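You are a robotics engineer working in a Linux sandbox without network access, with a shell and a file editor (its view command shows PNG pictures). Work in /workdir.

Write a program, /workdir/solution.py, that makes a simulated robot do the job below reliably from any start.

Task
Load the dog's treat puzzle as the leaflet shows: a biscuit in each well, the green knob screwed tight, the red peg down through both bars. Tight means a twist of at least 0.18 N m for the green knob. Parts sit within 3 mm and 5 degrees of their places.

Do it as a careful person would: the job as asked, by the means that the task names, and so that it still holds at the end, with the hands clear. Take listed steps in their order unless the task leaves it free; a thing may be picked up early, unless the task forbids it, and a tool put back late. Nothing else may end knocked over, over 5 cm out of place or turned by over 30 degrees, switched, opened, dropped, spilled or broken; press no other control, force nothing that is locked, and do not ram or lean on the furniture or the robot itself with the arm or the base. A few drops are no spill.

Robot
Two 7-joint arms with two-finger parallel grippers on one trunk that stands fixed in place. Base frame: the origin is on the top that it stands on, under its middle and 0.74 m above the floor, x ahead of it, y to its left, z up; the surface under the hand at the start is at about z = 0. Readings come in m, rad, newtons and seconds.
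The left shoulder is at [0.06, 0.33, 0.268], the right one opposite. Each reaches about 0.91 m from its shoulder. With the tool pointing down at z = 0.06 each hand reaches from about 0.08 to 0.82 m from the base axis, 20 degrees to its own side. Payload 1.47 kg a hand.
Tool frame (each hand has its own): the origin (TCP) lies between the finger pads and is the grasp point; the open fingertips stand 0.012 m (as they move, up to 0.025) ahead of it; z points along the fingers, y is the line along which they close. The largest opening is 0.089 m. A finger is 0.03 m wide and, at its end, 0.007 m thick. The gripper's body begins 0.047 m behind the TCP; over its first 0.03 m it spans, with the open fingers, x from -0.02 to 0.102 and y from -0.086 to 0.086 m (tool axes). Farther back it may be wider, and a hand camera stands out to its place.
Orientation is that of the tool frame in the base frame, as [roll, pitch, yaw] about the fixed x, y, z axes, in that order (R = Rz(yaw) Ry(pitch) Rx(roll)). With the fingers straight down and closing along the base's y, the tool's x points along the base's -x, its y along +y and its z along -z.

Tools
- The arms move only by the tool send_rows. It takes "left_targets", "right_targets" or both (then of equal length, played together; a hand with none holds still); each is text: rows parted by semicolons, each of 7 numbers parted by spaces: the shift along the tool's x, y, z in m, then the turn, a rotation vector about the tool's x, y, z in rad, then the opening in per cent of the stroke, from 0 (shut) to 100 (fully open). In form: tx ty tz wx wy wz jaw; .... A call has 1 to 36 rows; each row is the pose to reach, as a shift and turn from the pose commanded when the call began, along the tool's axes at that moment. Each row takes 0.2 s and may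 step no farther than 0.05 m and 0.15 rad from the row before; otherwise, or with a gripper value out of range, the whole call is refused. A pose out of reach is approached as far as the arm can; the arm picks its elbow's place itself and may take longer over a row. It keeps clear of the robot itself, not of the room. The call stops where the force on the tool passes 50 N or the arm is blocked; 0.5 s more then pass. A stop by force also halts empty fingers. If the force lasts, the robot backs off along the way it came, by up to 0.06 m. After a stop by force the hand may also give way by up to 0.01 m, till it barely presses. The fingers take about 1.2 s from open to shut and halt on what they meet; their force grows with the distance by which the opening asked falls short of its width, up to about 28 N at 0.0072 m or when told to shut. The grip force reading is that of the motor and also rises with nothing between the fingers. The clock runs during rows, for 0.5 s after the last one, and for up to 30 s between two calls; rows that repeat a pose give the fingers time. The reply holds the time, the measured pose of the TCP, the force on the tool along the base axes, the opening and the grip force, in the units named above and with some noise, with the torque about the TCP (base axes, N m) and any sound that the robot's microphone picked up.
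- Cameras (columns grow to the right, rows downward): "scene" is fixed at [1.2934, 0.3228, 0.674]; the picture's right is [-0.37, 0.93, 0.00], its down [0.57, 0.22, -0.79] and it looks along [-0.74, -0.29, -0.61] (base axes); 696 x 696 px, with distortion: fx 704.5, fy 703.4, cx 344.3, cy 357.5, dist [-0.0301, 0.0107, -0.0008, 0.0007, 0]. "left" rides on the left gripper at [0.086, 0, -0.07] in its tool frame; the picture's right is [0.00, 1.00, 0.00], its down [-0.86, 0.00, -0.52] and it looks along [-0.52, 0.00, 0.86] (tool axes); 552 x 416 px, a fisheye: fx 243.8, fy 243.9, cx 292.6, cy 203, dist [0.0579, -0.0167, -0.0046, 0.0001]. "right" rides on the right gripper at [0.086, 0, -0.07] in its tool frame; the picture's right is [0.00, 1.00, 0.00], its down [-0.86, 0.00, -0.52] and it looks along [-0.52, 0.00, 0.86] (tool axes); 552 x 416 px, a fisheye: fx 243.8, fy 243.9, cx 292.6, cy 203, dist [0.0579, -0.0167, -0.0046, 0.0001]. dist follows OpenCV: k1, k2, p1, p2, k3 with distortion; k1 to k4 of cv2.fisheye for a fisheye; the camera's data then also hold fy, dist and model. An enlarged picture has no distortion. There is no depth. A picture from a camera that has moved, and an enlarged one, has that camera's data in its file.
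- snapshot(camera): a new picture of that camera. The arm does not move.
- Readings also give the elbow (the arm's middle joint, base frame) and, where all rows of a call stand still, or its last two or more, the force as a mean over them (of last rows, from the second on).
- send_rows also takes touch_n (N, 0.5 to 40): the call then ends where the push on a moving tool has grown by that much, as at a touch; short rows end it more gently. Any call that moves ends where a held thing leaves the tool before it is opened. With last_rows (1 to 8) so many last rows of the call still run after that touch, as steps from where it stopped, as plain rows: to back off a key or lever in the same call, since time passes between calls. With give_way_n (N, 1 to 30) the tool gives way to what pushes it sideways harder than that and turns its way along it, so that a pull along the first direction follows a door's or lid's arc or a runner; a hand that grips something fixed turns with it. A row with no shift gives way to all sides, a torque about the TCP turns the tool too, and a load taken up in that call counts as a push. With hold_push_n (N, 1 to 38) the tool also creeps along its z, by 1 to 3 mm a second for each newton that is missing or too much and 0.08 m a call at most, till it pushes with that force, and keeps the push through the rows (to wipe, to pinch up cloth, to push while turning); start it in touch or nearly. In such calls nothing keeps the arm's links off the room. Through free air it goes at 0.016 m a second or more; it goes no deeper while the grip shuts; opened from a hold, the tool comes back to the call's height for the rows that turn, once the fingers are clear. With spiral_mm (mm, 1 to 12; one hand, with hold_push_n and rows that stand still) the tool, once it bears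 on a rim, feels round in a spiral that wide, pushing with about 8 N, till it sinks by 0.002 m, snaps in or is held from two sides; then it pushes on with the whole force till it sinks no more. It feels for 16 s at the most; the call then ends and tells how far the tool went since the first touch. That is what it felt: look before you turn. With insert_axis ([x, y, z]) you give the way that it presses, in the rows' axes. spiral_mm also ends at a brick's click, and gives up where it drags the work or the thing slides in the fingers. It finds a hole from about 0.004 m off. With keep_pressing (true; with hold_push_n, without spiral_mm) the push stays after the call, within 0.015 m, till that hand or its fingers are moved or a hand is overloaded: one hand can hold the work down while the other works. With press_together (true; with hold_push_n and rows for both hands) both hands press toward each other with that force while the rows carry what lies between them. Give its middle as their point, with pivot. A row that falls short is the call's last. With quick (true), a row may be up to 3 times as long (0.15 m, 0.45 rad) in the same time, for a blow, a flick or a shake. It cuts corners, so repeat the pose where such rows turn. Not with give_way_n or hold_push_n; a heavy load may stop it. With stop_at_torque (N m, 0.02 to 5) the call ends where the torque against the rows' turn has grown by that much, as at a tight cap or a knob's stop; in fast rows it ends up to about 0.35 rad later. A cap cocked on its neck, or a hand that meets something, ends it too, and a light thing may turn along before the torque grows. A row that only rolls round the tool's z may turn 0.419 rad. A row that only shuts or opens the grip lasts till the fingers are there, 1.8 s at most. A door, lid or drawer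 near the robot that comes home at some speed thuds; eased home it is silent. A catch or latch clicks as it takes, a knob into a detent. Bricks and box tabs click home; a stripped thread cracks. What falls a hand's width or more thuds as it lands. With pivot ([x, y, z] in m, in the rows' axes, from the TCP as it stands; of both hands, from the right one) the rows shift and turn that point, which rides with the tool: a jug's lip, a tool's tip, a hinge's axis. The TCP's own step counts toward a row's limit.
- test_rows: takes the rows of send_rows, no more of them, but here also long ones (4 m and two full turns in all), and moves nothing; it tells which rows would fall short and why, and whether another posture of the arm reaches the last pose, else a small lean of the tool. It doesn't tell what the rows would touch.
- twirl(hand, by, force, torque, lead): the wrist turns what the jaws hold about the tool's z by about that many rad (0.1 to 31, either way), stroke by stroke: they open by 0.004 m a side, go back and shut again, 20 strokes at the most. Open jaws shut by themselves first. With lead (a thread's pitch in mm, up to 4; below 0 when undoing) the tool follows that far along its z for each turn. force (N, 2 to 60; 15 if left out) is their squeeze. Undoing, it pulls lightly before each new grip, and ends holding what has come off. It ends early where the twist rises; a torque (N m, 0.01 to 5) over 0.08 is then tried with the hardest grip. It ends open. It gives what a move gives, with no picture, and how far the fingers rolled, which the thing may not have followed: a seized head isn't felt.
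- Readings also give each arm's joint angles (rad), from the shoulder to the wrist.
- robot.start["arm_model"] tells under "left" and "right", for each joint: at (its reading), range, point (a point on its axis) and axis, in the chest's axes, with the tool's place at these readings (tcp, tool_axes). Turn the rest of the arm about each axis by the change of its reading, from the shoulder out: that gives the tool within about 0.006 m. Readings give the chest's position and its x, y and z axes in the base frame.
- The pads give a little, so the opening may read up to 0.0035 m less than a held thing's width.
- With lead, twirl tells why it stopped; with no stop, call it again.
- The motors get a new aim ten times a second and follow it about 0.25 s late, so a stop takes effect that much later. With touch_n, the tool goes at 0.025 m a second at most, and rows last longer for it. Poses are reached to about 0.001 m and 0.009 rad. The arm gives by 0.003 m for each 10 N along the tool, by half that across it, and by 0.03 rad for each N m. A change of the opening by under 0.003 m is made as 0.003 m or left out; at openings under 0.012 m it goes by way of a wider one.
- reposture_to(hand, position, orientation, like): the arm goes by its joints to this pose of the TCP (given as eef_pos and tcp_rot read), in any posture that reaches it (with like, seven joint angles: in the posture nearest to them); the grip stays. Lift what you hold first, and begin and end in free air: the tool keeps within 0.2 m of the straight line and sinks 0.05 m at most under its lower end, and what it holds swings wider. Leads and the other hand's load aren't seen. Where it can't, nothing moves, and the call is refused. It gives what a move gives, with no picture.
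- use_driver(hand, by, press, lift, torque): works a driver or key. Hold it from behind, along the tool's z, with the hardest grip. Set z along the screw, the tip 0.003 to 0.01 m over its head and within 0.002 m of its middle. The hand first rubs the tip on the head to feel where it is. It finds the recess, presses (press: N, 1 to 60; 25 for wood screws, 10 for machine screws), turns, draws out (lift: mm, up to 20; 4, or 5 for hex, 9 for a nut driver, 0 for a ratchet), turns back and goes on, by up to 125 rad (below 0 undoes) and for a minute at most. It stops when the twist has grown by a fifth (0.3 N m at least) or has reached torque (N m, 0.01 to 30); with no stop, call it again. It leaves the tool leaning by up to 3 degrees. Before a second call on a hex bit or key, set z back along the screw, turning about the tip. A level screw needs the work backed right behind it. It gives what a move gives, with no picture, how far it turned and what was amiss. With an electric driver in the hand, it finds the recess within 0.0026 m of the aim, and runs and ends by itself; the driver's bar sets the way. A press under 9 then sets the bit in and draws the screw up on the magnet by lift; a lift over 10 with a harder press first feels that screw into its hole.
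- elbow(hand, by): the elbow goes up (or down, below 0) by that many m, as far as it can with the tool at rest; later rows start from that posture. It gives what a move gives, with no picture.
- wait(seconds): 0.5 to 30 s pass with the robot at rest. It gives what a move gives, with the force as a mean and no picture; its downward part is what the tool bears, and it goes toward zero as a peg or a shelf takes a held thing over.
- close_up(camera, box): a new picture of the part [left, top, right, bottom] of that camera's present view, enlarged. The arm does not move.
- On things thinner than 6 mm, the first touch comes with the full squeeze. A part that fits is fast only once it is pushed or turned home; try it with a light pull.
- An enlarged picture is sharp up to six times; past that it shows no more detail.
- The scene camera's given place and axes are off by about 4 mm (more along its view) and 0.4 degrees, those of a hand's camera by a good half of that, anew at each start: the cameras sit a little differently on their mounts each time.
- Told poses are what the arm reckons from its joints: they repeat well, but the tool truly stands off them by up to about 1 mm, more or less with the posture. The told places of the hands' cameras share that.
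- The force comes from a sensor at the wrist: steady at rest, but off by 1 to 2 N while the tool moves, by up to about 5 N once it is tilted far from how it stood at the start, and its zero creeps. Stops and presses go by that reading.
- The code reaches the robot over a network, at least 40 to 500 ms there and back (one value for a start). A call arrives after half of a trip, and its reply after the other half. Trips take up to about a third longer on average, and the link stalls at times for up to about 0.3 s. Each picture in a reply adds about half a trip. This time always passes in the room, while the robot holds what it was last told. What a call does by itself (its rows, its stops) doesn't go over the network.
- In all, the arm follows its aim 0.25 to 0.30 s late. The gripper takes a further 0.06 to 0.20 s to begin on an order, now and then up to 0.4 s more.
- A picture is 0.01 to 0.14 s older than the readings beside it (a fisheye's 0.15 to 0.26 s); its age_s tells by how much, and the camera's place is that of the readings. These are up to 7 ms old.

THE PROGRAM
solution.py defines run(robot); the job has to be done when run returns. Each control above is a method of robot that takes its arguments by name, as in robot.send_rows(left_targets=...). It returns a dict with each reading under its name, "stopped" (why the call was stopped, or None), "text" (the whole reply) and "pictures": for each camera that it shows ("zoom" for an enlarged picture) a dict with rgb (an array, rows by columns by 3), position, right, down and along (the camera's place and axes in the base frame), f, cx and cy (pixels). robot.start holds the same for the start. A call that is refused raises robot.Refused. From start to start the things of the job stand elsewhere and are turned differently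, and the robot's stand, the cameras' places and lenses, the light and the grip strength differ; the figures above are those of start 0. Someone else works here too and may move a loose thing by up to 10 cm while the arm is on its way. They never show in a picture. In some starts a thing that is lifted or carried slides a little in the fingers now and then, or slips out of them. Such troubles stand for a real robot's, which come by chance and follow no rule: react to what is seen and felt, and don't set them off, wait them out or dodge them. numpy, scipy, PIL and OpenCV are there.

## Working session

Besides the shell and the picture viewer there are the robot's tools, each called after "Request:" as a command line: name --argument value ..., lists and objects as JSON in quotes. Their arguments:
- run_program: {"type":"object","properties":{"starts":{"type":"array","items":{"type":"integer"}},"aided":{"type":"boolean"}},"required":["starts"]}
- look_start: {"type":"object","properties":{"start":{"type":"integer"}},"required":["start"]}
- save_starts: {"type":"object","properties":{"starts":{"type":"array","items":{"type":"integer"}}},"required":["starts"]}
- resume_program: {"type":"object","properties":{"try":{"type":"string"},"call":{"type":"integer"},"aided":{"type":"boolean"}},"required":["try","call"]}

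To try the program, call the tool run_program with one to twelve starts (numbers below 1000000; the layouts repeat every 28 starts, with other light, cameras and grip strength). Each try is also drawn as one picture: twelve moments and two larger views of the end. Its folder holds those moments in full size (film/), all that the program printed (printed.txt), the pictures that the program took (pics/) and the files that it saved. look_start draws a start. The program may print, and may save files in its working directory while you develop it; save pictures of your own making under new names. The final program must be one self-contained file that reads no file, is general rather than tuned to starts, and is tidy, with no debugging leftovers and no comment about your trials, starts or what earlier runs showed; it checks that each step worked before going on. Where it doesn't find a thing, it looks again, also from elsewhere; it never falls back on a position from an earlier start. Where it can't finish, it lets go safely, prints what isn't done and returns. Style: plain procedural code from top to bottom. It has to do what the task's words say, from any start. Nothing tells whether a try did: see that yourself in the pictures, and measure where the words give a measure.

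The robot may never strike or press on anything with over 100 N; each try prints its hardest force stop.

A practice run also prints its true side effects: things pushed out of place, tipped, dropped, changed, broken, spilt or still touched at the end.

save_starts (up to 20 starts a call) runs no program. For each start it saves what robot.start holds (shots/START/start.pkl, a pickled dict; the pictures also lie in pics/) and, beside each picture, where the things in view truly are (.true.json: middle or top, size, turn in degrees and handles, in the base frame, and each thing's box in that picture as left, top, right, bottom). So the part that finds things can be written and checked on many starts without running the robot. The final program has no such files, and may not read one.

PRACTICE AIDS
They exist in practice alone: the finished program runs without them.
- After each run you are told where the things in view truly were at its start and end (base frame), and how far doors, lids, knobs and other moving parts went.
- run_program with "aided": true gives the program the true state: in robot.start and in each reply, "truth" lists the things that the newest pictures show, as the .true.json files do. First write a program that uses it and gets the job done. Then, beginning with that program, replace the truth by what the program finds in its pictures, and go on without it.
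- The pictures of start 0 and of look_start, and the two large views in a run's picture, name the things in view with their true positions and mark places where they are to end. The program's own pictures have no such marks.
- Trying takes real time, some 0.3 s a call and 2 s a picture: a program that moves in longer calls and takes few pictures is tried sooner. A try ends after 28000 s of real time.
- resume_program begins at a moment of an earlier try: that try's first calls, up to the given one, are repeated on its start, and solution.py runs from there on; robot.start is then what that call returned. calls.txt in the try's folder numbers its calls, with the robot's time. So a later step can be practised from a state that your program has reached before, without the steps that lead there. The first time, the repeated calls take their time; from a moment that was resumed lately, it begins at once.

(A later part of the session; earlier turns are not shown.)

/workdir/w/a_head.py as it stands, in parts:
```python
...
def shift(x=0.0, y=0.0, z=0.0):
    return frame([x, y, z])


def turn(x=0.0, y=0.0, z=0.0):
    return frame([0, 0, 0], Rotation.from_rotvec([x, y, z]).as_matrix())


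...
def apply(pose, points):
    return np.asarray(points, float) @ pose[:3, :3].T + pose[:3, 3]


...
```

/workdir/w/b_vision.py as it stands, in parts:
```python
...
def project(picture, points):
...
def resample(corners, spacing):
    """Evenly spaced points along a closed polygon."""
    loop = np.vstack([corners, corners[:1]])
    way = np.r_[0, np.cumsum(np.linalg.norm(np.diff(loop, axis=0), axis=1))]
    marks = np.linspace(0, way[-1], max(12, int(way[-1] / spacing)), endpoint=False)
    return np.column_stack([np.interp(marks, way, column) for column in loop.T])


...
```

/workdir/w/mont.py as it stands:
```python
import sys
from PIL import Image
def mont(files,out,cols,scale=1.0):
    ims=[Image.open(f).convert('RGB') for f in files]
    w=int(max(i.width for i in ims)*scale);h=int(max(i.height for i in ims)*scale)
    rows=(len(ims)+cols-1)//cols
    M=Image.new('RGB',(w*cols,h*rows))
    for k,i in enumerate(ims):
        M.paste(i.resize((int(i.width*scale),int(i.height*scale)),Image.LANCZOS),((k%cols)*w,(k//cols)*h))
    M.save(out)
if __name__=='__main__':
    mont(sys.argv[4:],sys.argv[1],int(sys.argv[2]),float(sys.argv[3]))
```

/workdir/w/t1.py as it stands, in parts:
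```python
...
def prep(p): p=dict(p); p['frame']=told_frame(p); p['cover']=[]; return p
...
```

```bash
cd /workdir && cat w/b_vision.py && cat w/t1.py && cat w/lib0.py
```

```text
# ---------------------------------------------------------------- pictures

def told_frame(picture):
    return frame(picture["position"], np.column_stack([picture["right"], picture["down"], picture["along"]]))


def project(picture, points):
    x, y, z = np.moveaxis(apply(inverse(picture["frame"]), points), -1, 0)
    if picture.get("model") == "fisheye":
        radius = np.maximum(np.hypot(x, y), 1e-9)
        angle = np.arctan2(radius, z)
        scale = angle * np.polyval([*picture["dist"][::-1], 1], angle ** 2) / radius
    else:
        scale = 1 / np.maximum(z, 1e-3)
    return np.stack([picture["cx"] + picture["f"] * x * scale, picture["cy"] + picture["f"] * y * scale], -1)


def sample(picture, pixels):
    """The colours at a grid of pixels, and which of these lie inside the picture."""
    height, width = picture["rgb"].shape[:2]
    pixels = np.clip(pixels, -9, 9999).astype(np.float32)
    colours = cv2.remap(picture["rgb"].astype(np.float32), pixels[..., 0], pixels[..., 1], cv2.INTER_LINEAR,
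                        borderMode=cv2.BORDER_REPLICATE)
    return colours, ((pixels >= 0) & (pixels <= [width - 1, height - 1])).all(-1)


def ramp(values, low, high):
    return np.clip((values - low) / (high - low), 0, 1)


def darkness(colours, size):
    """How much darker than their surroundings the spots of up to that many pixels are."""
    grey = cv2.GaussianBlur(colours.mean(-1), (0, 0), 0.7) + 5
    return 1 - grey / cv2.morphologyEx(grey, cv2.MORPH_CLOSE, np.ones((int(size) | 1,) * 2, np.uint8))


def likeness(colours, kind, cell=0.001):
    """From 0 to 1, how much each place of a picture looks like that kind of surface."""
    if kind == "marks":
        return ramp(darkness(colours, 0.04 / cell), 0.1, 0.3)
    if kind == "dots":
        return ramp(darkness(colours, 0.004 / cell), 0.03, 0.25)
    red, green, blue = np.moveaxis(np.log(colours + 8), -1, 0)
    if kind == "blue":
        return ramp(blue - red, 0.3, 0.55) * ramp(blue - green, 0.05, 0.15)
    if kind == "yellow":
        return ramp((green - blue) - 2 * (red - green), 0.15, 0.4) * ramp(red - green, -0.25, -0.1)
    if kind == "green":
        return ramp(green - np.maximum(red, blue), 0.1, 0.3)
    if kind == "red":
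        return ramp((red - green) - (green - blue), 0.35, 0.7)
    if kind == "paper":
        return ramp(red - blue, 0.5, 0.35)
    return ramp(red - blue, 0.35, 0.2)


def match(picture, curves, kind, plane, half, cell, margin, yaws):
    """Slide and turn closed curves over a plane of the picture; the best places as (score, pose), best first.

    The score is the likeness just inside the curves less that just outside them.
    """
    steps = np.arange(-half, half + cell / 2, cell)
    grid = np.stack([*np.meshgrid(steps, steps), np.zeros((len(steps),) * 2)], -1)
    colours, inside = sample(picture, project(picture, apply(plane, grid)))
    chart = cv2.GaussianBlur(likeness(colours, kind, cell).astype(np.float32), (0, 0), margin / cell / 2)
    points = np.vstack(curves)
    along = np.vstack([np.roll(curve, -1, 0) - np.roll(curve, 1, 0) for curve in curves])
    outward = np.cross(along, [0, 0, margin]) / np.linalg.norm(along, axis=1)[:, None]
    size = int((np.linalg.norm(points, axis=1).max() + margin) / cell) + 2
    best, best_yaw = np.full(chart.shape, -1.0), np.zeros(chart.shape)
    for yaw in yaws:
        kernel = np.zeros((2 * size + 1,) * 2, np.float32)
        for side in (-1, 1):
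            columns, rows, _ = np.rint(apply(turn(z=yaw), points + side * outward) / cell + size).astype(int).T
            np.add.at(kernel, (rows, columns), -side / len(points))
        score = cv2.filter2D(chart, -1, kernel, borderType=cv2.BORDER_REPLICATE)
        best_yaw[score > best] = yaw
        best = np.maximum(best, score)
    peaks = np.argwhere((best == maximum_filter(best, size)) & (best > 0.05) & inside)
    places = [(best[r, c], plane @ shift(steps[c], steps[r]) @ turn(z=best_yaw[r, c])) for r, c in peaks]
    return sorted(places, key=lambda place: -place[0])


def resample(corners, spacing):
    """Evenly spaced points along a closed polygon."""
    loop = np.vstack([corners, corners[:1]])
    way = np.r_[0, np.cumsum(np.linalg.norm(np.diff(loop, axis=0), axis=1))]
    marks = np.linspace(0, way[-1], max(12, int(way[-1] / spacing)), endpoint=False)
    return np.column_stack([np.interp(marks, way, column) for column in loop.T])


def find_edges(picture, name, pose, reach):
    """The edges in the picture within reach of the part's visible outline.

    Gives the outline's points on the part, their normals and the edges in pixels, and the edges' strength.
    """
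    solids, curves = outlines(name)
    for solid in solids:
        hull = cv2.convexHull(project(picture, apply(pose, solid)).astype(np.float32), returnPoints=False)
        curves.append(resample(solid[hull[:, 0]], np.ptp(solid, axis=0).max() / 30))
    points = np.vstack(curves)
    along = np.vstack([np.roll(curve, -1, 0) - np.roll(curve, 1, 0) for curve in curves])
    places, eye = apply(pose, points), picture["frame"][:3, 3]
    pixels = project(picture, places)
    tangents = project(picture, apply(pose, points + 0.01 * along)) - pixels
    normals = tangents[:, ::-1] * [1, -1] / (np.linalg.norm(tangents, axis=1)[:, None] + 1e-12)
    offsets = np.linspace(-1, 1, 33) * max(2.5, reach * picture["f"] / np.linalg.norm(places - eye, axis=1).mean())
    colours, inside = sample(picture, pixels[:, None] + offsets[None, :, None] * normals[:, None])
    step = offsets[1] - offsets[0]
    slope = np.linalg.norm(gaussian_filter1d(np.sqrt(colours), max(1.0, 1.0 / step), axis=1, order=1), axis=2) / step
    peak = (slope[:, 1:-1] * (1 - 0.5 * np.linspace(-1, 1, 31) ** 2)).argmax(1) + 1
    before, strength, after = (slope[np.arange(len(points)), peak + k] for k in (-1, 0, 1))
    offset = offsets[peak] + step * np.clip((before - after) / np.minimum(2 * (before - 2 * strength + after), -1e-9), -1, 1)
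    rays = places[:, None] + (eye - places)[:, None] * np.linspace(0.01, 0.8, 40)[None, :, None]
    keep = inside.all(1) & (distance(rays, picture["cover"]).min(1) > 0.0007)
    return points[keep], normals[keep], (pixels + offset[:, None] * normals)[keep], strength[keep]


def edge_errors(picture, pose, edges):
    """How far, in metres at the part, each edge lies from its outline."""
    points, normals, pixels, _ = edges
    places = apply(pose, points)
    scale = np.linalg.norm(pose[:3, 3] - picture["frame"][:3, 3]) / picture["f"]
    return ((project(picture, places) - pixels) * normals).sum(1) * scale


def fit(pictures, name, pose, doubt, reaches=(0.003, 0.002, 0.001, 0.0006)):
    """Fit a part's outline to the edges of the pictures; doubt is the leeway along and about its own axes.

    Gives the pose and the share of the visible outline that lies on an edge.
    """
    doubt, values = np.array(doubt) + 1e-7, np.zeros(6)
    for reach in reaches:
        edges = [find_edges(picture, name, pose @ nudge(values * doubt), reach) for picture in pictures]
        if min(len(found[0]) for found in edges) < 20:
            return pose, 0.0
        weights = np.concatenate([ramp(found[3], 0.02, 0.12) for found in edges])

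        def errors(trial):
            moved = pose @ nudge(trial * doubt)
            return np.concatenate([edge_errors(picture, moved, found) for picture, found in zip(pictures, edges)])

        values = least_squares(lambda trial: np.r_[np.arcsinh(errors(trial) / reach * 8) * weights, trial], values,
                               loss="soft_l1", max_nfev=20).x
    return pose @ nudge(values * doubt), np.mean((np.abs(errors(values)) < 0.0003) & (weights > 0.3))


import sys,pickle,time
exec(open('/workdir/w/a_head.py').read()+open('/workdir/w/b_vision.py').read())
def prep(p): p=dict(p); p['frame']=told_frame(p); p['cover']=[]; return p
def rect(x,y,sp=0.004): return resample(np.array([[-x/2,-y/2,0],[x/2,-y/2,0],[x/2,y/2,0],[-x/2,y/2,0]]),sp)
def fmt(P): return '%.4f,%.4f,%.4f y%.1f t%.1f'%(*P[:3,3],np.degrees(heading(P)),np.degrees(tilt(P)))
if __name__=='__main__':
  for s in (0,2,5,21,22,26,24):
    L=pickle.load(open(f'/workdir/runs/008_start{s}/log.pkl','rb')); V=[l for l in L if l['tag']=='survey']
    print('==',s); t=time.time()
    o=[]
    for l in V:
        m=match(prep(l['pic']),outlines('biscuit')[1],'dots',shift(*l['T'][:2],0.016),0.2,0.0005,0.001,np.arange(0,np.pi/3,0.13))
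        tr=[np.array(t['centre']) for t in l['truth'] if t['name']=='dog biscuit']
        o.append(' '.join('%.2f%s'%(a,'*' if any(np.linalg.norm(P[:2,3]-c[:2])<0.01 for c in tr) else '') for a,P in m[:5]))
    print(' | '.join(o),'%.1fs'%(time.time()-t)); t=time.time()
    p=prep(V[2]['pic']); m=match(p,outlines('base')[1],'marks',shift(0.55,0,BASE_TOP),0.2,0.0015,0.002,np.arange(0,2*np.pi,0.04))
    P,q=fit([p],'base',m[0][1],[.01,.01,.002,.005,.005,.1]); print('base %.2f %.2f'%(m[0][0],m[1][0] if len(m)>1 else 0),fmt(P),'%.2f'%q,'%.1fs'%(time.time()-t),end=' | ')
    p=prep(V[3]['pic'])
    for n in THICKNESS:
        m=match(p,[rect(.21,.046)],n.split()[0],shift(0.84,0,RIB_TOP+THICKNESS[n]),0.22,0.002,0.005,np.arange(0,np.pi,0.04))
        F=[fit([p],n,m[0][1]@turn(z=a),[.01,.01,.01,.05,.1,.1],(0.006,0.004,0.002,0.001,0.0006)) for a in(0,np.pi)]; F.sort(key=lambda f:-f[1])
        print(n[0],'%.2f'%m[0][0],fmt(F[0][0]),'%.2f/%.2f'%(F[0][1],F[1][1]),end=' | ')
    print()
import time, pickle
import numpy as np
from scipy.spatial.transform import Rotation as Rot

def rv(w): return Rot.from_rotvec(w).as_matrix()
def tool(yaw=0.0, lean=0.0):
    """tool down; tool x (camera side) points along yaw; lean>0 tips the fingers toward the camera side (camera up)"""
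    x=np.array([np.cos(yaw),np.sin(yaw),0]); z=np.array([0,0,-1.0])
    return np.column_stack([x,np.cross(z,x),z])@rv([0,lean,0])
S={}
def note(r):
    if 'left_eef_pos' in r: S['r']=r
    if 'arm_model' in r: S['m']=r['arm_model']; S['chest']=np.array(r['chest position'])
    return r
def pose(h='left'):
    r=S['r']; return np.array(r[h+'_eef_pos']),Rot.from_euler('xyz',r[h+'_tcp_rot']).as_matrix()
def fk(q,h='left'):
    m=S['m'][h]; R=np.eye(3); t=S['chest'].copy(); ax=[];pt=[]
    for i in range(7):
        a=np.array(m['axis'][i]); a=a/np.linalg.norm(a); c=np.array(m['point'][i])
        ax.append(R@a); pt.append(R@c+t)
        Q=rv(a*(q[i]-m['at'][i])); t=t+R@(c-Q@c); R=R@Q
    return R@m['tcp']+t, R@np.array(m['tool_axes']).T, np.array(ax), np.array(pt)
def ik(p,R,q,h='left',n=30):
    q=np.array(q,float)
    for _ in range(n):
        p0,R0,ax,pt=fk(q,h)
        e=np.r_[p-p0,0.3*Rot.from_matrix(R@R0.T).as_rotvec()]
        if np.linalg.norm(e)<3e-4: break
        J=np.vstack([np.cross(ax,p0-pt).T,0.3*ax.T])
        dq=J.T@np.linalg.solve(J@J.T+1e-4*np.eye(6),e)
        q+=dq*min(1,0.3/np.abs(dq).max())
    return q,np.linalg.norm(e)
JAW={'left':100,'right':100}
def path(p0,R0,p,R,extra,step,rstep):
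    D=R0.T@R
    z=D[:,2]; s=np.cross([0,0,1],z); a=np.arctan2(np.linalg.norm(s),z[2]); s=s/max(np.linalg.norm(s),1e-9)*a
    T=rv(-s)@D; tw=np.arctan2(T[1,0],T[0,0])
    if extra: tw-=np.sign(tw)*2*np.pi
    n=int(max(1,np.ceil(np.linalg.norm(p-p0)/step),np.ceil(np.hypot(tw,a)/rstep)))
    return [(p0+(p-p0)*k/n,R0@rv(s*k/n)@rv([0,0,tw*k/n])) for k in range(1,n+1)]
def move(robot,p=None,R=None,h='left',jaw=None,step=0.04,rstep=0.13,**kw):
    if jaw is not None: JAW[h]=jaw
    p0,R0=pose(h)
    p=p0 if p is None else np.array(p,float); R=R0 if R is None else R
    P=path(p0,R0,p,R,False,step,rstep)
    q=S['r'][h+'_joint angles']
    for a,b in P: q,e=ik(a,b,q,h)
    if abs(q[6])>3.0: P=path(p0,R0,p,R,True,step,rstep)
    while P:
        n=len(P) if len(P)<=22 else min(22,(len(P)+1)//2)
        rows=[list(R0.T@(a-p0))+list(Rot.from_matrix(R0.T@b).as_rotvec())+[JAW[h]] for a,b in P[:n]]
        r=note(robot.send_rows(**{h+'_targets':';'.join(' '.join('%.5f'%v for v in row) for row in rows)},**kw))
        p0,R0=P[n-1]; P=P[n:]
        if r['stopped']: break
    return r
def show(tag,h='left'):
    r=S['r']; print(tag,'t',r['clock'],r[h+'_eef_pos'],r[h+'_tcp_rot'],'q',r[h+'_joint angles'],'F',r[h+'_contact_force'],'gap',r[h+'_finger_gap'],r[h+'_gripper_force'],'stop',r['stopped'])
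def proj(p,P):
    d=np.array(P)-p['position']
    x,y,z=d@p['right'],d@p['down'],d@p['along']
    if p.get('model')=='fisheye':
        r=np.hypot(x,y);th=np.arctan2(r,z);k=p['dist']
        s=th*(1+k[0]*th**2+k[1]*th**4+k[2]*th**6+k[3]*th**8)/np.maximum(r,1e-9)
        return np.stack([p['cx']+p['f']*x*s,p['cy']+p['fy']*y*s],-1)
    return np.stack([p['cx']+p['f']*x/z,p['cy']+p['f']*y/z],-1)
def handcam(robot,h='left'):
    c=dict(robot.start['pictures'][h]); r=robot.start
    p0,R0=np.array(r[h+'_eef_pos']),Rot.from_euler('xyz',r[h+'_tcp_rot']).as_matrix()
    p,R=pose(h); Q=R@R0.T
    c['position']=p+Q@(c['position']-p0)
    for k in('right','down','along'): c[k]=Q@c[k]
    return c
LOG=[]
def zoom(robot,pts,cam='left',tag=''):
    c=handcam(robot,cam) if cam!='scene' else robot.start['pictures']['scene']
    u=proj(c,np.array(pts)); H,W=c['rgb'].shape[:2]
    lo=np.clip(u.min(0),0,[W-8,H-8]); hi=np.clip(u.max(0),lo+8,[W,H])
    r=robot.close_up(camera=cam,box=[int(lo[0]),int(lo[1]),int(hi[0]),int(hi[1])])
    LOG.append(dict(tag=tag,pic=r['pictures']['zoom'],state={k:v for k,v in S['r'].items() if k not in('pictures','text')},truth=r.get('truth')))
    return r['pictures']['zoom']
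def snap(robot,cam='left',tag=''):
    r=robot.snapshot(camera=cam)
    LOG.append(dict(tag=tag,pic=r['pictures'][cam],state={k:v for k,v in S['r'].items() if k not in('pictures','text')},truth=r.get('truth')))
    return r['pictures'][cam]
def square(c,hx,hy=None,hz=0):
    hy=hy or hx
    return [np.array(c)+[i*hx,j*hy,k*hz] for i in(-1,0,1) for j in(-1,0,1) for k in (-1,1)]
def park(robot):
    p,R=pose('right')
    move(robot,[p[0],p[1],0.40],h='right')
    move(robot,[0.2,-0.40,0.42],h='right')
    move(robot,[0.12,-0.58,0.42],tool(np.pi-0.8),h='right'); show('park','right')
def save(): pickle.dump(LOG,open('log.pkl','wb'))
```

View /workdir/start0/pics/000_scene.png

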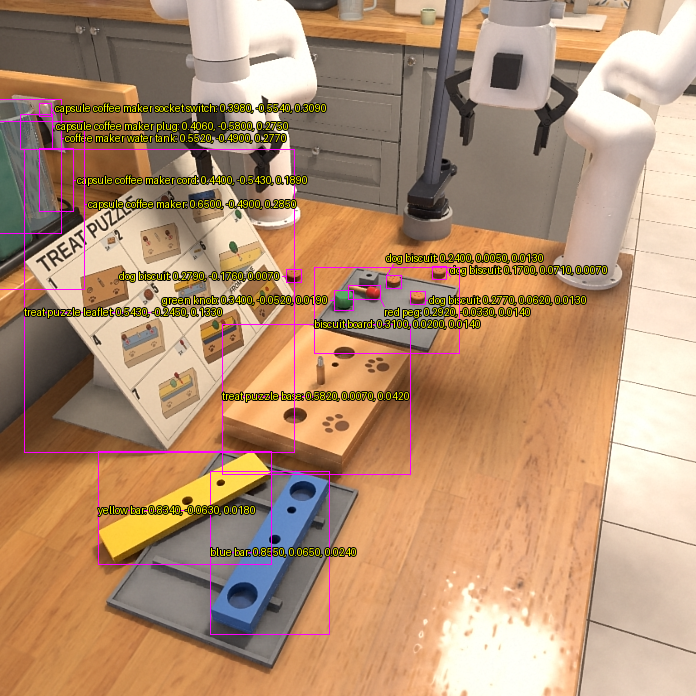

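```bash
cd /workdir && cat shots/0/pics/000_scene.true.json | head -150; ls runs; ls runs/008_start0 runs/008_start0/pics | head -60; nproc; free -g
```

```text
{"time_s": 0.0, "things": [{"name": "treat puzzle base", "centre": [0.582, 0.007, 0.042], "size": [0.24, 0.18, 0.084], "yaw": 176.0, "tilt": 0, "foot_top_z": [0.0, 0.084], "box": [222, 324, 410, 474]}, {"name": "blue bar", "centre": [0.855, 0.065, 0.024], "size": [0.21, 0.046, 0.02], "yaw": 180.0, "tilt": 0, "foot_top_z": [0.014, 0.034], "box": [210, 471, 329, 634]}, {"name": "yellow bar", "centre": [0.834, -0.063, 0.018], "size": [0.21, 0.046, 0.012], "yaw": 148.0, "tilt": 3, "foot_top_z": [0.008, 0.029], "box": [98, 451, 271, 564]}, {"name": "dog biscuit", "centre": [0.279, -0.176, 0.007], "size": [0.026, 0.026, 0.013], "yaw": -161.0, "tilt": 0, "foot_top_z": [0.0, 0.013], "box": [286, 269, 301, 282]}, {"name": "dog biscuit", "centre": [0.17, 0.071, 0.007], "size": [0.026, 0.026, 0.013], "yaw": 119.0, "tilt": 0, "foot_top_z": [0.0, 0.013], "box": [432, 266, 446, 279]}, {"name": "dog biscuit", "centre": [0.24, 0.005, 0.013], "size": [0.026, 0.026, 0.013], "yaw": -149.0, "tilt": 0, "foot_top_z": [0.006, 0.019], "box": [386, 275, 401, 288]}, {"name": "dog biscuit", "centre": [0.277, 0.062, 0.013], "size": [0.026, 0.026, 0.013], "yaw": -180.0, "tilt": 0, "foot_top_z": [0.006, 0.019], "box": [410, 291, 425, 304]}, {"name": "red peg", "centre": [0.292, -0.033, 0.014], "size": [0.02, 0.02, 0.066], "yaw": 166.0, "tilt": 83, "foot_top_z": [0.0, 0.028], "box": [348, 285, 380, 299]}, {"name": "green knob", "centre": [0.34, -0.052, 0.019], "size": [0.034, 0.034, 0.025], "yaw": -165.0, "tilt": 0, "foot_top_z": [0.006, 0.031], "box": [334, 290, 353, 310]}, {"name": "treat puzzle leaflet", "centre": [0.543, -0.245, 0.133], "size":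 [0.42, 0.193, 0.265], "yaw": -179.0, "tilt": 0, "foot_top_z": [0.0, 0.265], "box": [24, 149, 294, 452]}, {"name": "coffee maker water tank", "centre": [0.552, -0.49, 0.277], "size": [0.096, 0.092, 0.17], "yaw": 90.0, "tilt": 0, "foot_top_z": [0.192, 0.362], "box": [-15, 99, 61, 233]}, {"name": "biscuit board", "centre": [0.31, 0.02, 0.014], "size": [0.2, 0.2, 0.028], "yaw": 180.0, "tilt": 0, "foot_top_z": [0.0, 0.028], "box": [314, 267, 459, 353]}, {"name": "capsule coffee maker cord", "centre": [0.44, -0.543, 0.189], "corners": [[0.498, -0.49, 0.185], [0.472, -0.484, 0.176], [0.405, -0.578, 0.24], [0.416, -0.586, 0.191]], "top_z": 0.246, "box": [39, 148, 73, 211]}, {"name": "capsule coffee maker socket switch", "centre": [0.398, -0.554, 0.309], "handles": [[0.401, -0.554, 0.309]], "moves": "turns", "axis": [0.0, 1.0, 0.0], "pivot": [0.394, -0.554, 0.31], "now": 9.0, "shut_open": [-9.0, 9.0], "box": [39, 103, 51, 116]}, {"name": "capsule coffee maker", "centre": [0.65, -0.49, 0.285], "size": [0.124, 0.3, 0.23], "yaw": 90.0, "tilt": 0, "foot_top_z": [0.17, 0.401], "box": [-15, 121, 84, 289]}, {"name": "capsule coffee maker plug", "centre": [0.406, -0.58, 0.275], "size": [0.047, 0.045, 0.022], "yaw": 90.0, "tilt": 90, "foot_top_z": [0.252, 0.297], "box": [20, 114, 52, 149]}]}003_start2
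005_start2
006_start2
007_start3
008_start0
008_start14
008_start2
008_start21
008_start22
008_start24
008_start26
008_start5
009_start1
runs/008_start0:
calls.txt
film
film.png
log.pkl
pics
printed.txt
solution.py

runs/008_start0/pics:
000_left.json
000_left.png
000_right.json
000_right.png
000_scene.json
000_scene.png
009_zoom.json
009_zoom.png
010_left.json
010_left.png
014_zoom.json
014_zoom.png
015_left.json
015_left.png
018_zoom.json
018_zoom.png
019_left.json
019_left.png
023_zoom.json
023_zoom.png
024_left.json
024_left.png
027_zoom.json
027_zoom.png
028_left.json
028_left.png
032_zoom.json
032_zoom.png
035_zoom.json
035_zoom.png
039_zoom.json
039_zoom.png
043_zoom.json
043_zoom.png
046_zoom.json
046_zoom.png
050_zoom.json
050_zoom.png
2
               total        used        free      shared  buff/cache   available
Mem:               3           0           3           0           0           3
Swap:              0           0           0
```

```bash
cd /workdir && python3 w/mont.py w/m.png 4 0.7 runs/008_start0/pics/0{09,14,18,23,27,32,35,39,43,46,50}_zoom.png runs/008_start0/pics/010_left.png && cat runs/008_start0/solution.py | tail -50
```

```text
    c=dict(robot.start['pictures'][h]); r=robot.start
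    p0,R0=np.array(r[h+'_eef_pos']),Rot.from_euler('xyz',r[h+'_tcp_rot']).as_matrix()
    p,R=pose(h); Q=R@R0.T
    c['position']=p+Q@(c['position']-p0)
    for k in('right','down','along'): c[k]=Q@c[k]
    return c
LOG=[]
def zoom(robot,pts,cam='left',tag=''):
    c=handcam(robot,cam) if cam!='scene' else robot.start['pictures']['scene']
    u=proj(c,np.array(pts)); H,W=c['rgb'].shape[:2]
    lo=np.clip(u.min(0),0,[W-8,H-8]); hi=np.clip(u.max(0),lo+8,[W,H])
    r=robot.close_up(camera=cam,box=[int(lo[0]),int(lo[1]),int(hi[0]),int(hi[1])])
    LOG.append(dict(tag=tag,pic=r['pictures']['zoom'],state={k:v for k,v in S['r'].items() if k not in('pictures','text')},truth=r.get('truth')))
    return r['pictures']['zoom']
def snap(robot,cam='left',tag=''):
    r=robot.snapshot(camera=cam)
    LOG.append(dict(tag=tag,pic=r['pictures'][cam],state={k:v for k,v in S['r'].items() if k not in('pictures','text')},truth=r.get('truth')))
    return r['pictures'][cam]
def square(c,hx,hy=None,hz=0):
    hy=hy or hx
    return [np.array(c)+[i*hx,j*hy,k*hz] for i in(-1,0,1) for j in(-1,0,1) for k in (-1,1)]
def park(robot):
    p,R=pose('right')
    move(robot,[p[0],p[1],0.40],h='right')
    move(robot,[0.2,-0.40,0.42],h='right')
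    move(robot,[0.12,-0.58,0.42],tool(np.pi-0.8),h='right'); show('park','right')
def save(): pickle.dump(LOG,open('log.pkl','wb'))
def aim(T,dist,yaw,lean):
    R=tool(yaw,lean); d=R@[-0.28,0,0.96]
    return np.array(T)-d*dist-R@[0.086,0,-0.07],R
def zoomsq(robot,T,half,tag):
    c=handcam(robot); u=proj(c,np.array(T)); h=c['f']*np.arctan(half/np.linalg.norm(np.array(T)-c['position']))
    r=robot.close_up(camera='left',box=[int(max(0,u[0]-h)),int(max(0,u[1]-h)),int(min(552,u[0]+h)),int(min(416,u[1]+h))])
    LOG.append(dict(tag=tag,T=T,pic=r['pictures']['zoom'],truth=r.get('truth')))
    return r.get('truth')
def run(robot):
    note(robot.start)
    park(robot)
    things=[]
    for T,lean in (([0.24,0.14,0],0),([0.24,-0.12,0],0),([0.52,-0.05,0],0.3),([0.84,0.0,0],0.75),([0.56,0.2,0],0.3)):
        p,R=aim(T,0.37,0,lean); move(robot,p,R); move(robot,p,R); show('s')
        things+=zoomsq(robot,T,0.19,'survey'); snap(robot,tag='fish')
    done=[]
    for t in things:
        if t['name'] in('dog biscuit','red peg','green knob') and t['centre'] not in done:
            done.append(t['centre']); c=np.array(t['centre'])
            yaw=0 if c[1]>-0.1 else 1.2
            p,R=aim(c,0.19,yaw,0); move(robot,p,R); move(robot,p,R)
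            zoomsq(robot,c,0.06,t['name'])
    save()
```

View /workdir/w/m.png

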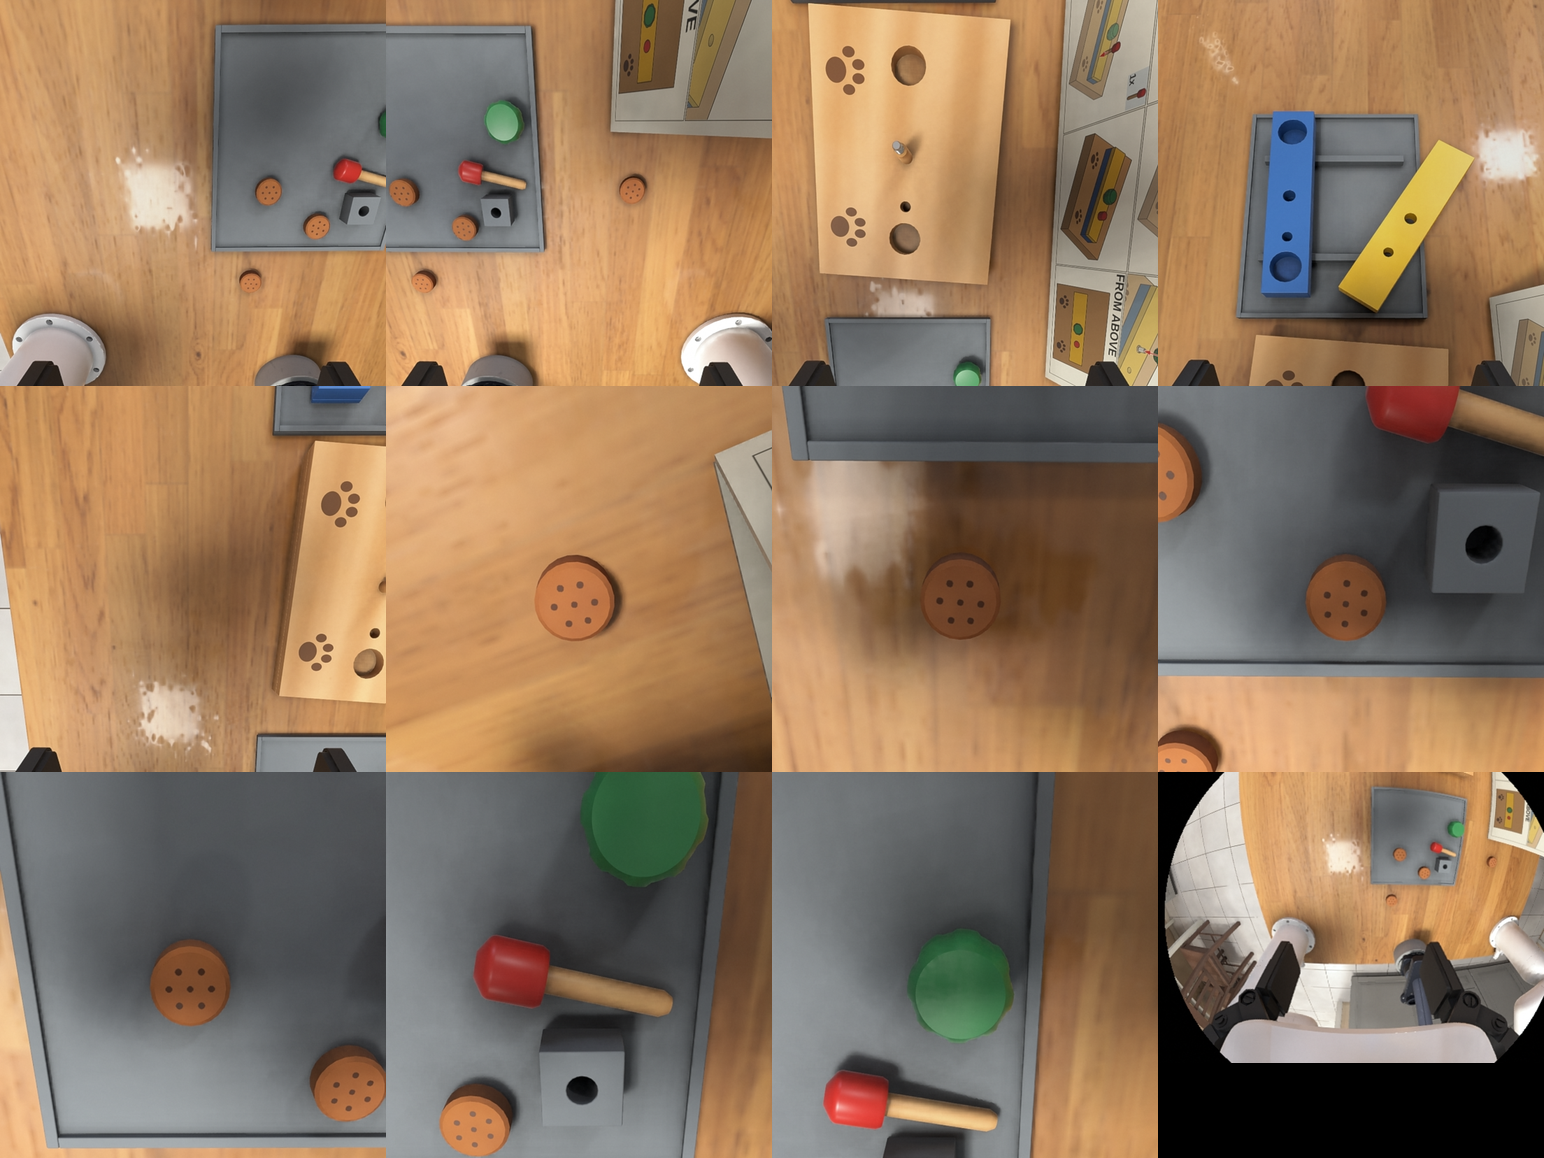

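```bash
cd /workdir && python3 w/mont.py w/m.png 3 0.8 shots/12/pics/000_scene.png shots/12/pics/000_left.png shots/12/pics/000_right.png shots/14/pics/000_scene.png shots/26/pics/000_scene.png shots/21/pics/000_scene.png; python3 - <<'E'
import json,pickle,glob,numpy as np
for s in list(range(28))+[43]:
    if s==15: continue
    T={}
    for f in glob.glob(f'/workdir/shots/{s}/pics/*.true.json'):
        for t in json.load(open(f))['things']:
            if 'centre' in t: T[(t['name'],tuple(t['centre']))]=t
    st=pickle.load(open(f'/workdir/shots/{s}/start.pkl','rb'))
    g=lambda n:[t for (m,_),t in T.items() if m==n]
    p=g('red peg'); l=g('treat puzzle leaflet')[0]
    print(s,'peg',[(t['centre'],t['yaw'],t['tilt']) for t in p],'bt',[t['tilt'] for t in g('dog biscuit')+g('green knob')],'L',l['centre'],l['yaw'],l['tilt'], np.round(np.array(st['arm_model']['left']['point'][1])+st['chest position'],3) if s<3 else '')
E
```

```text
0 peg [([0.292, -0.033, 0.014], 166.0, 83)] bt [0, 0, 0, 0, 0] L [0.543, -0.245, 0.133] -179.0 0 [0.06  0.33  0.268]
1 peg [([0.286, 0.022, 0.014], 170.0, 83)] bt [0, 0, 0, 0, 0] L [0.54, -0.269, 0.133] -179.0 0 [0.06  0.33  0.268]
2 peg [([0.269, -0.056, 0.039], 122.0, 0)] bt [0, 0, 0, 0, 0] L [0.632, -0.264, 0.133] 179.0 0 [0.06  0.33  0.268]
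3 peg [([0.284, 0.026, 0.014], 142.0, 83)] bt [0, 0, 0, 0, 0] L [0.575, -0.242, 0.133] 175.0 0 
4 peg [([0.245, 0.022, 0.014], -23.0, 83)] bt [0, 0, 0, 0, 0] L [0.574, -0.259, 0.133] -178.0 0 
5 peg [([0.302, -0.046, 0.014], -57.0, 83)] bt [0, 0, 0, 0, 0] L [0.597, -0.245, 0.133] -178.0 0 
6 peg [([0.277, 0.022, 0.014], 51.0, 83)] bt [0, 0, 0, 0, 0] L [0.594, -0.237, 0.133] 175.0 0 
7 peg [([0.294, -0.058, 0.014], -59.0, 83)] bt [0, 0, 0, 0, 0] L [0.551, -0.249, 0.133] -178.0 0 
8 peg [([0.284, 0.026, 0.014], -12.0, 83)] bt [0, 0, 0, 0, 0] L [0.575, -0.274, 0.133] -179.0 0 
9 peg [([0.292, -0.022, 0.014], -5.0, 83)] bt [0, 0, 0, 0, 0] L [0.648, -0.257, 0.133] -177.0 0 
10 peg [([0.26, -0.035, 0.039], 180.0, 0)] bt [0, 0, 0, 0, 0] L [0.548, -0.273, 0.133] 170.0 0 
11 peg [([0.292, -0.023, 0.014], -7.0, 83)] bt [0, 0, 0, 0, 0] L [0.659, -0.256, 0.133] -177.0 0 
12 peg [([0.26, -0.035, 0.039], 180.0, 0)] bt [0, 0, 0, 0, 0] L [0.71, 0.068, 0.109] 163.0 84 
13 peg [([0.271, 0.025, 0.014], 129.0, 83)] bt [0, 0, 0, 0, 0] L [0.587, -0.262, 0.133] 177.0 0 
14 peg [([0.287, 0.014, 0.014], -180.0, 83)] bt [0, 0, 0, 0, 0] L [0.582, -0.248, 0.133] 177.0 0 
16 peg [([0.26, -0.035, 0.039], 180.0, 0)] bt [0, 0, 0, 0, 0] L [0.629, -0.276, 0.133] 180.0 0 
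17 peg [([0.26, -0.035, 0.039], 180.0, 0)] bt [0, 0, 0, 0, 0] L [0.693, -0.266, 0.133] -180.0 0 
18 peg [([0.293, -0.018, 0.014], -119.0, 83)] bt [0, 0, 0, 0, 0] L [0.623, -0.244, 0.133] -177.0 0 
19 peg [([0.291, -0.048, 0.014], 139.0, 83)] bt [0, 0, 0, 0, 0] L [0.596, -0.24, 0.133] -175.0 0 
20 peg [([0.294, -0.047, 0.014], 32.0, 83)] bt [0, 0, 0, 0, 0] L [0.551, -0.247, 0.133] 179.0 0 
21 peg [([0.26, -0.035, 0.039], 180.0, 0)] bt [0, 0, 0, 0, 0] L [0.592, -0.251, 0.133] 175.0 0 
22 peg [([0.298, -0.01, 0.014], 78.0, 83)] bt [0, 0, 0, 0, 0] L [0.571, -0.258, 0.133] 176.0 0 
23 peg [([0.26, -0.035, 0.039], 180.0, 0)] bt [0, 0, 0, 0, 0] L [0.64, -0.255, 0.133] -177.0 0 
24 peg [([0.269, -0.067, 0.014], -96.0, 83)] bt [0, 0, 0, 0, 0] L [0.615, -0.271, 0.133] -180.0 0 
25 peg [([0.26, -0.056, 0.039], 25.0, 0)] bt [0, 0, 0, 0, 0] L [0.657, -0.247, 0.133] -175.0 0 
26 peg [([0.273, -0.06, 0.016], -31.0, 79)] bt [0, 0, 0, 0, 0] L [0.565, -0.259, 0.133] 178.0 0 
27 peg [([0.281, -0.003, 0.014], 31.0, 83)] bt [0, 0, 0, 0, 0] L [0.564, -0.265, 0.133] 179.0 0 
43 peg [([0.26, -0.035, 0.039], 180.0, 0)] bt [0, 0, 0, 0, 0] L [0.593, -0.237, 0.133] 175.0 0 
```

View /workdir/w/m.png

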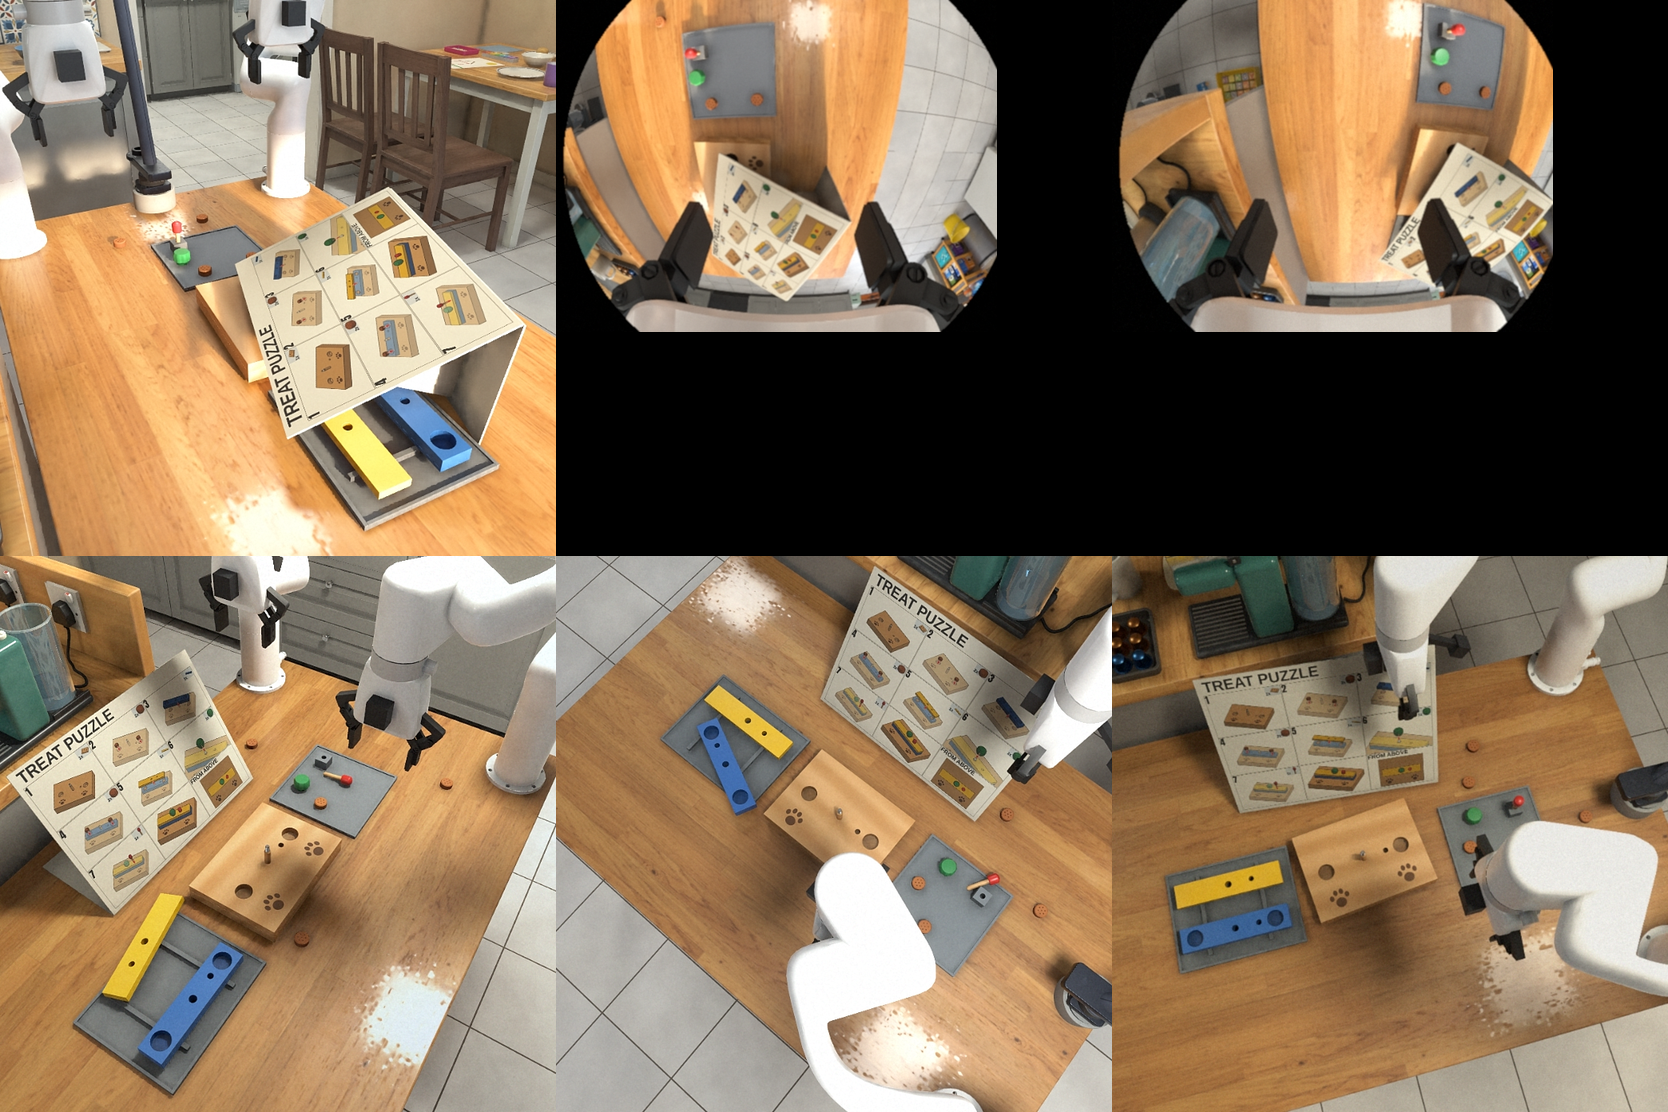

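```bash
cd /workdir && cat > w/t2.py <<'E'
exec(open('/workdir/w/t1.py').read().split("if __name__")[0])
out=[]
for s,k in ((0,1),(0,2),(26,1),(26,2),(21,1),(21,2)):
    L=pickle.load(open(f'/workdir/runs/008_start{s}/log.pkl','rb')); V=[l for l in L if l['tag']=='fish']
    p=prep(V[k]['pic']); tr=[t for l in L for t in l['truth'] or [] if t['name']=='treat puzzle leaflet'][0]
    P=shift(*tr['centre'][:2])@turn(z=np.radians(tr['yaw']-180))
    im=p['rgb'].copy()
    C=np.array([[-.21,.0965,0],[.21,.0965,0],[.21,-.0965,.265],[-.21,-.0965,.265]])
    for u in project(p,apply(P,resample(C,0.015))): cv2.circle(im,(int(round(u[0])),int(round(u[1]))),1,(255,0,0),-1)
    out.append(im)
cv2.imwrite('/workdir/w/m.png',np.vstack([np.hstack(out[:3]),np.hstack(out[3:])])[...,::-1])
E
python3 w/t2.py
```

```text
(no output)
```

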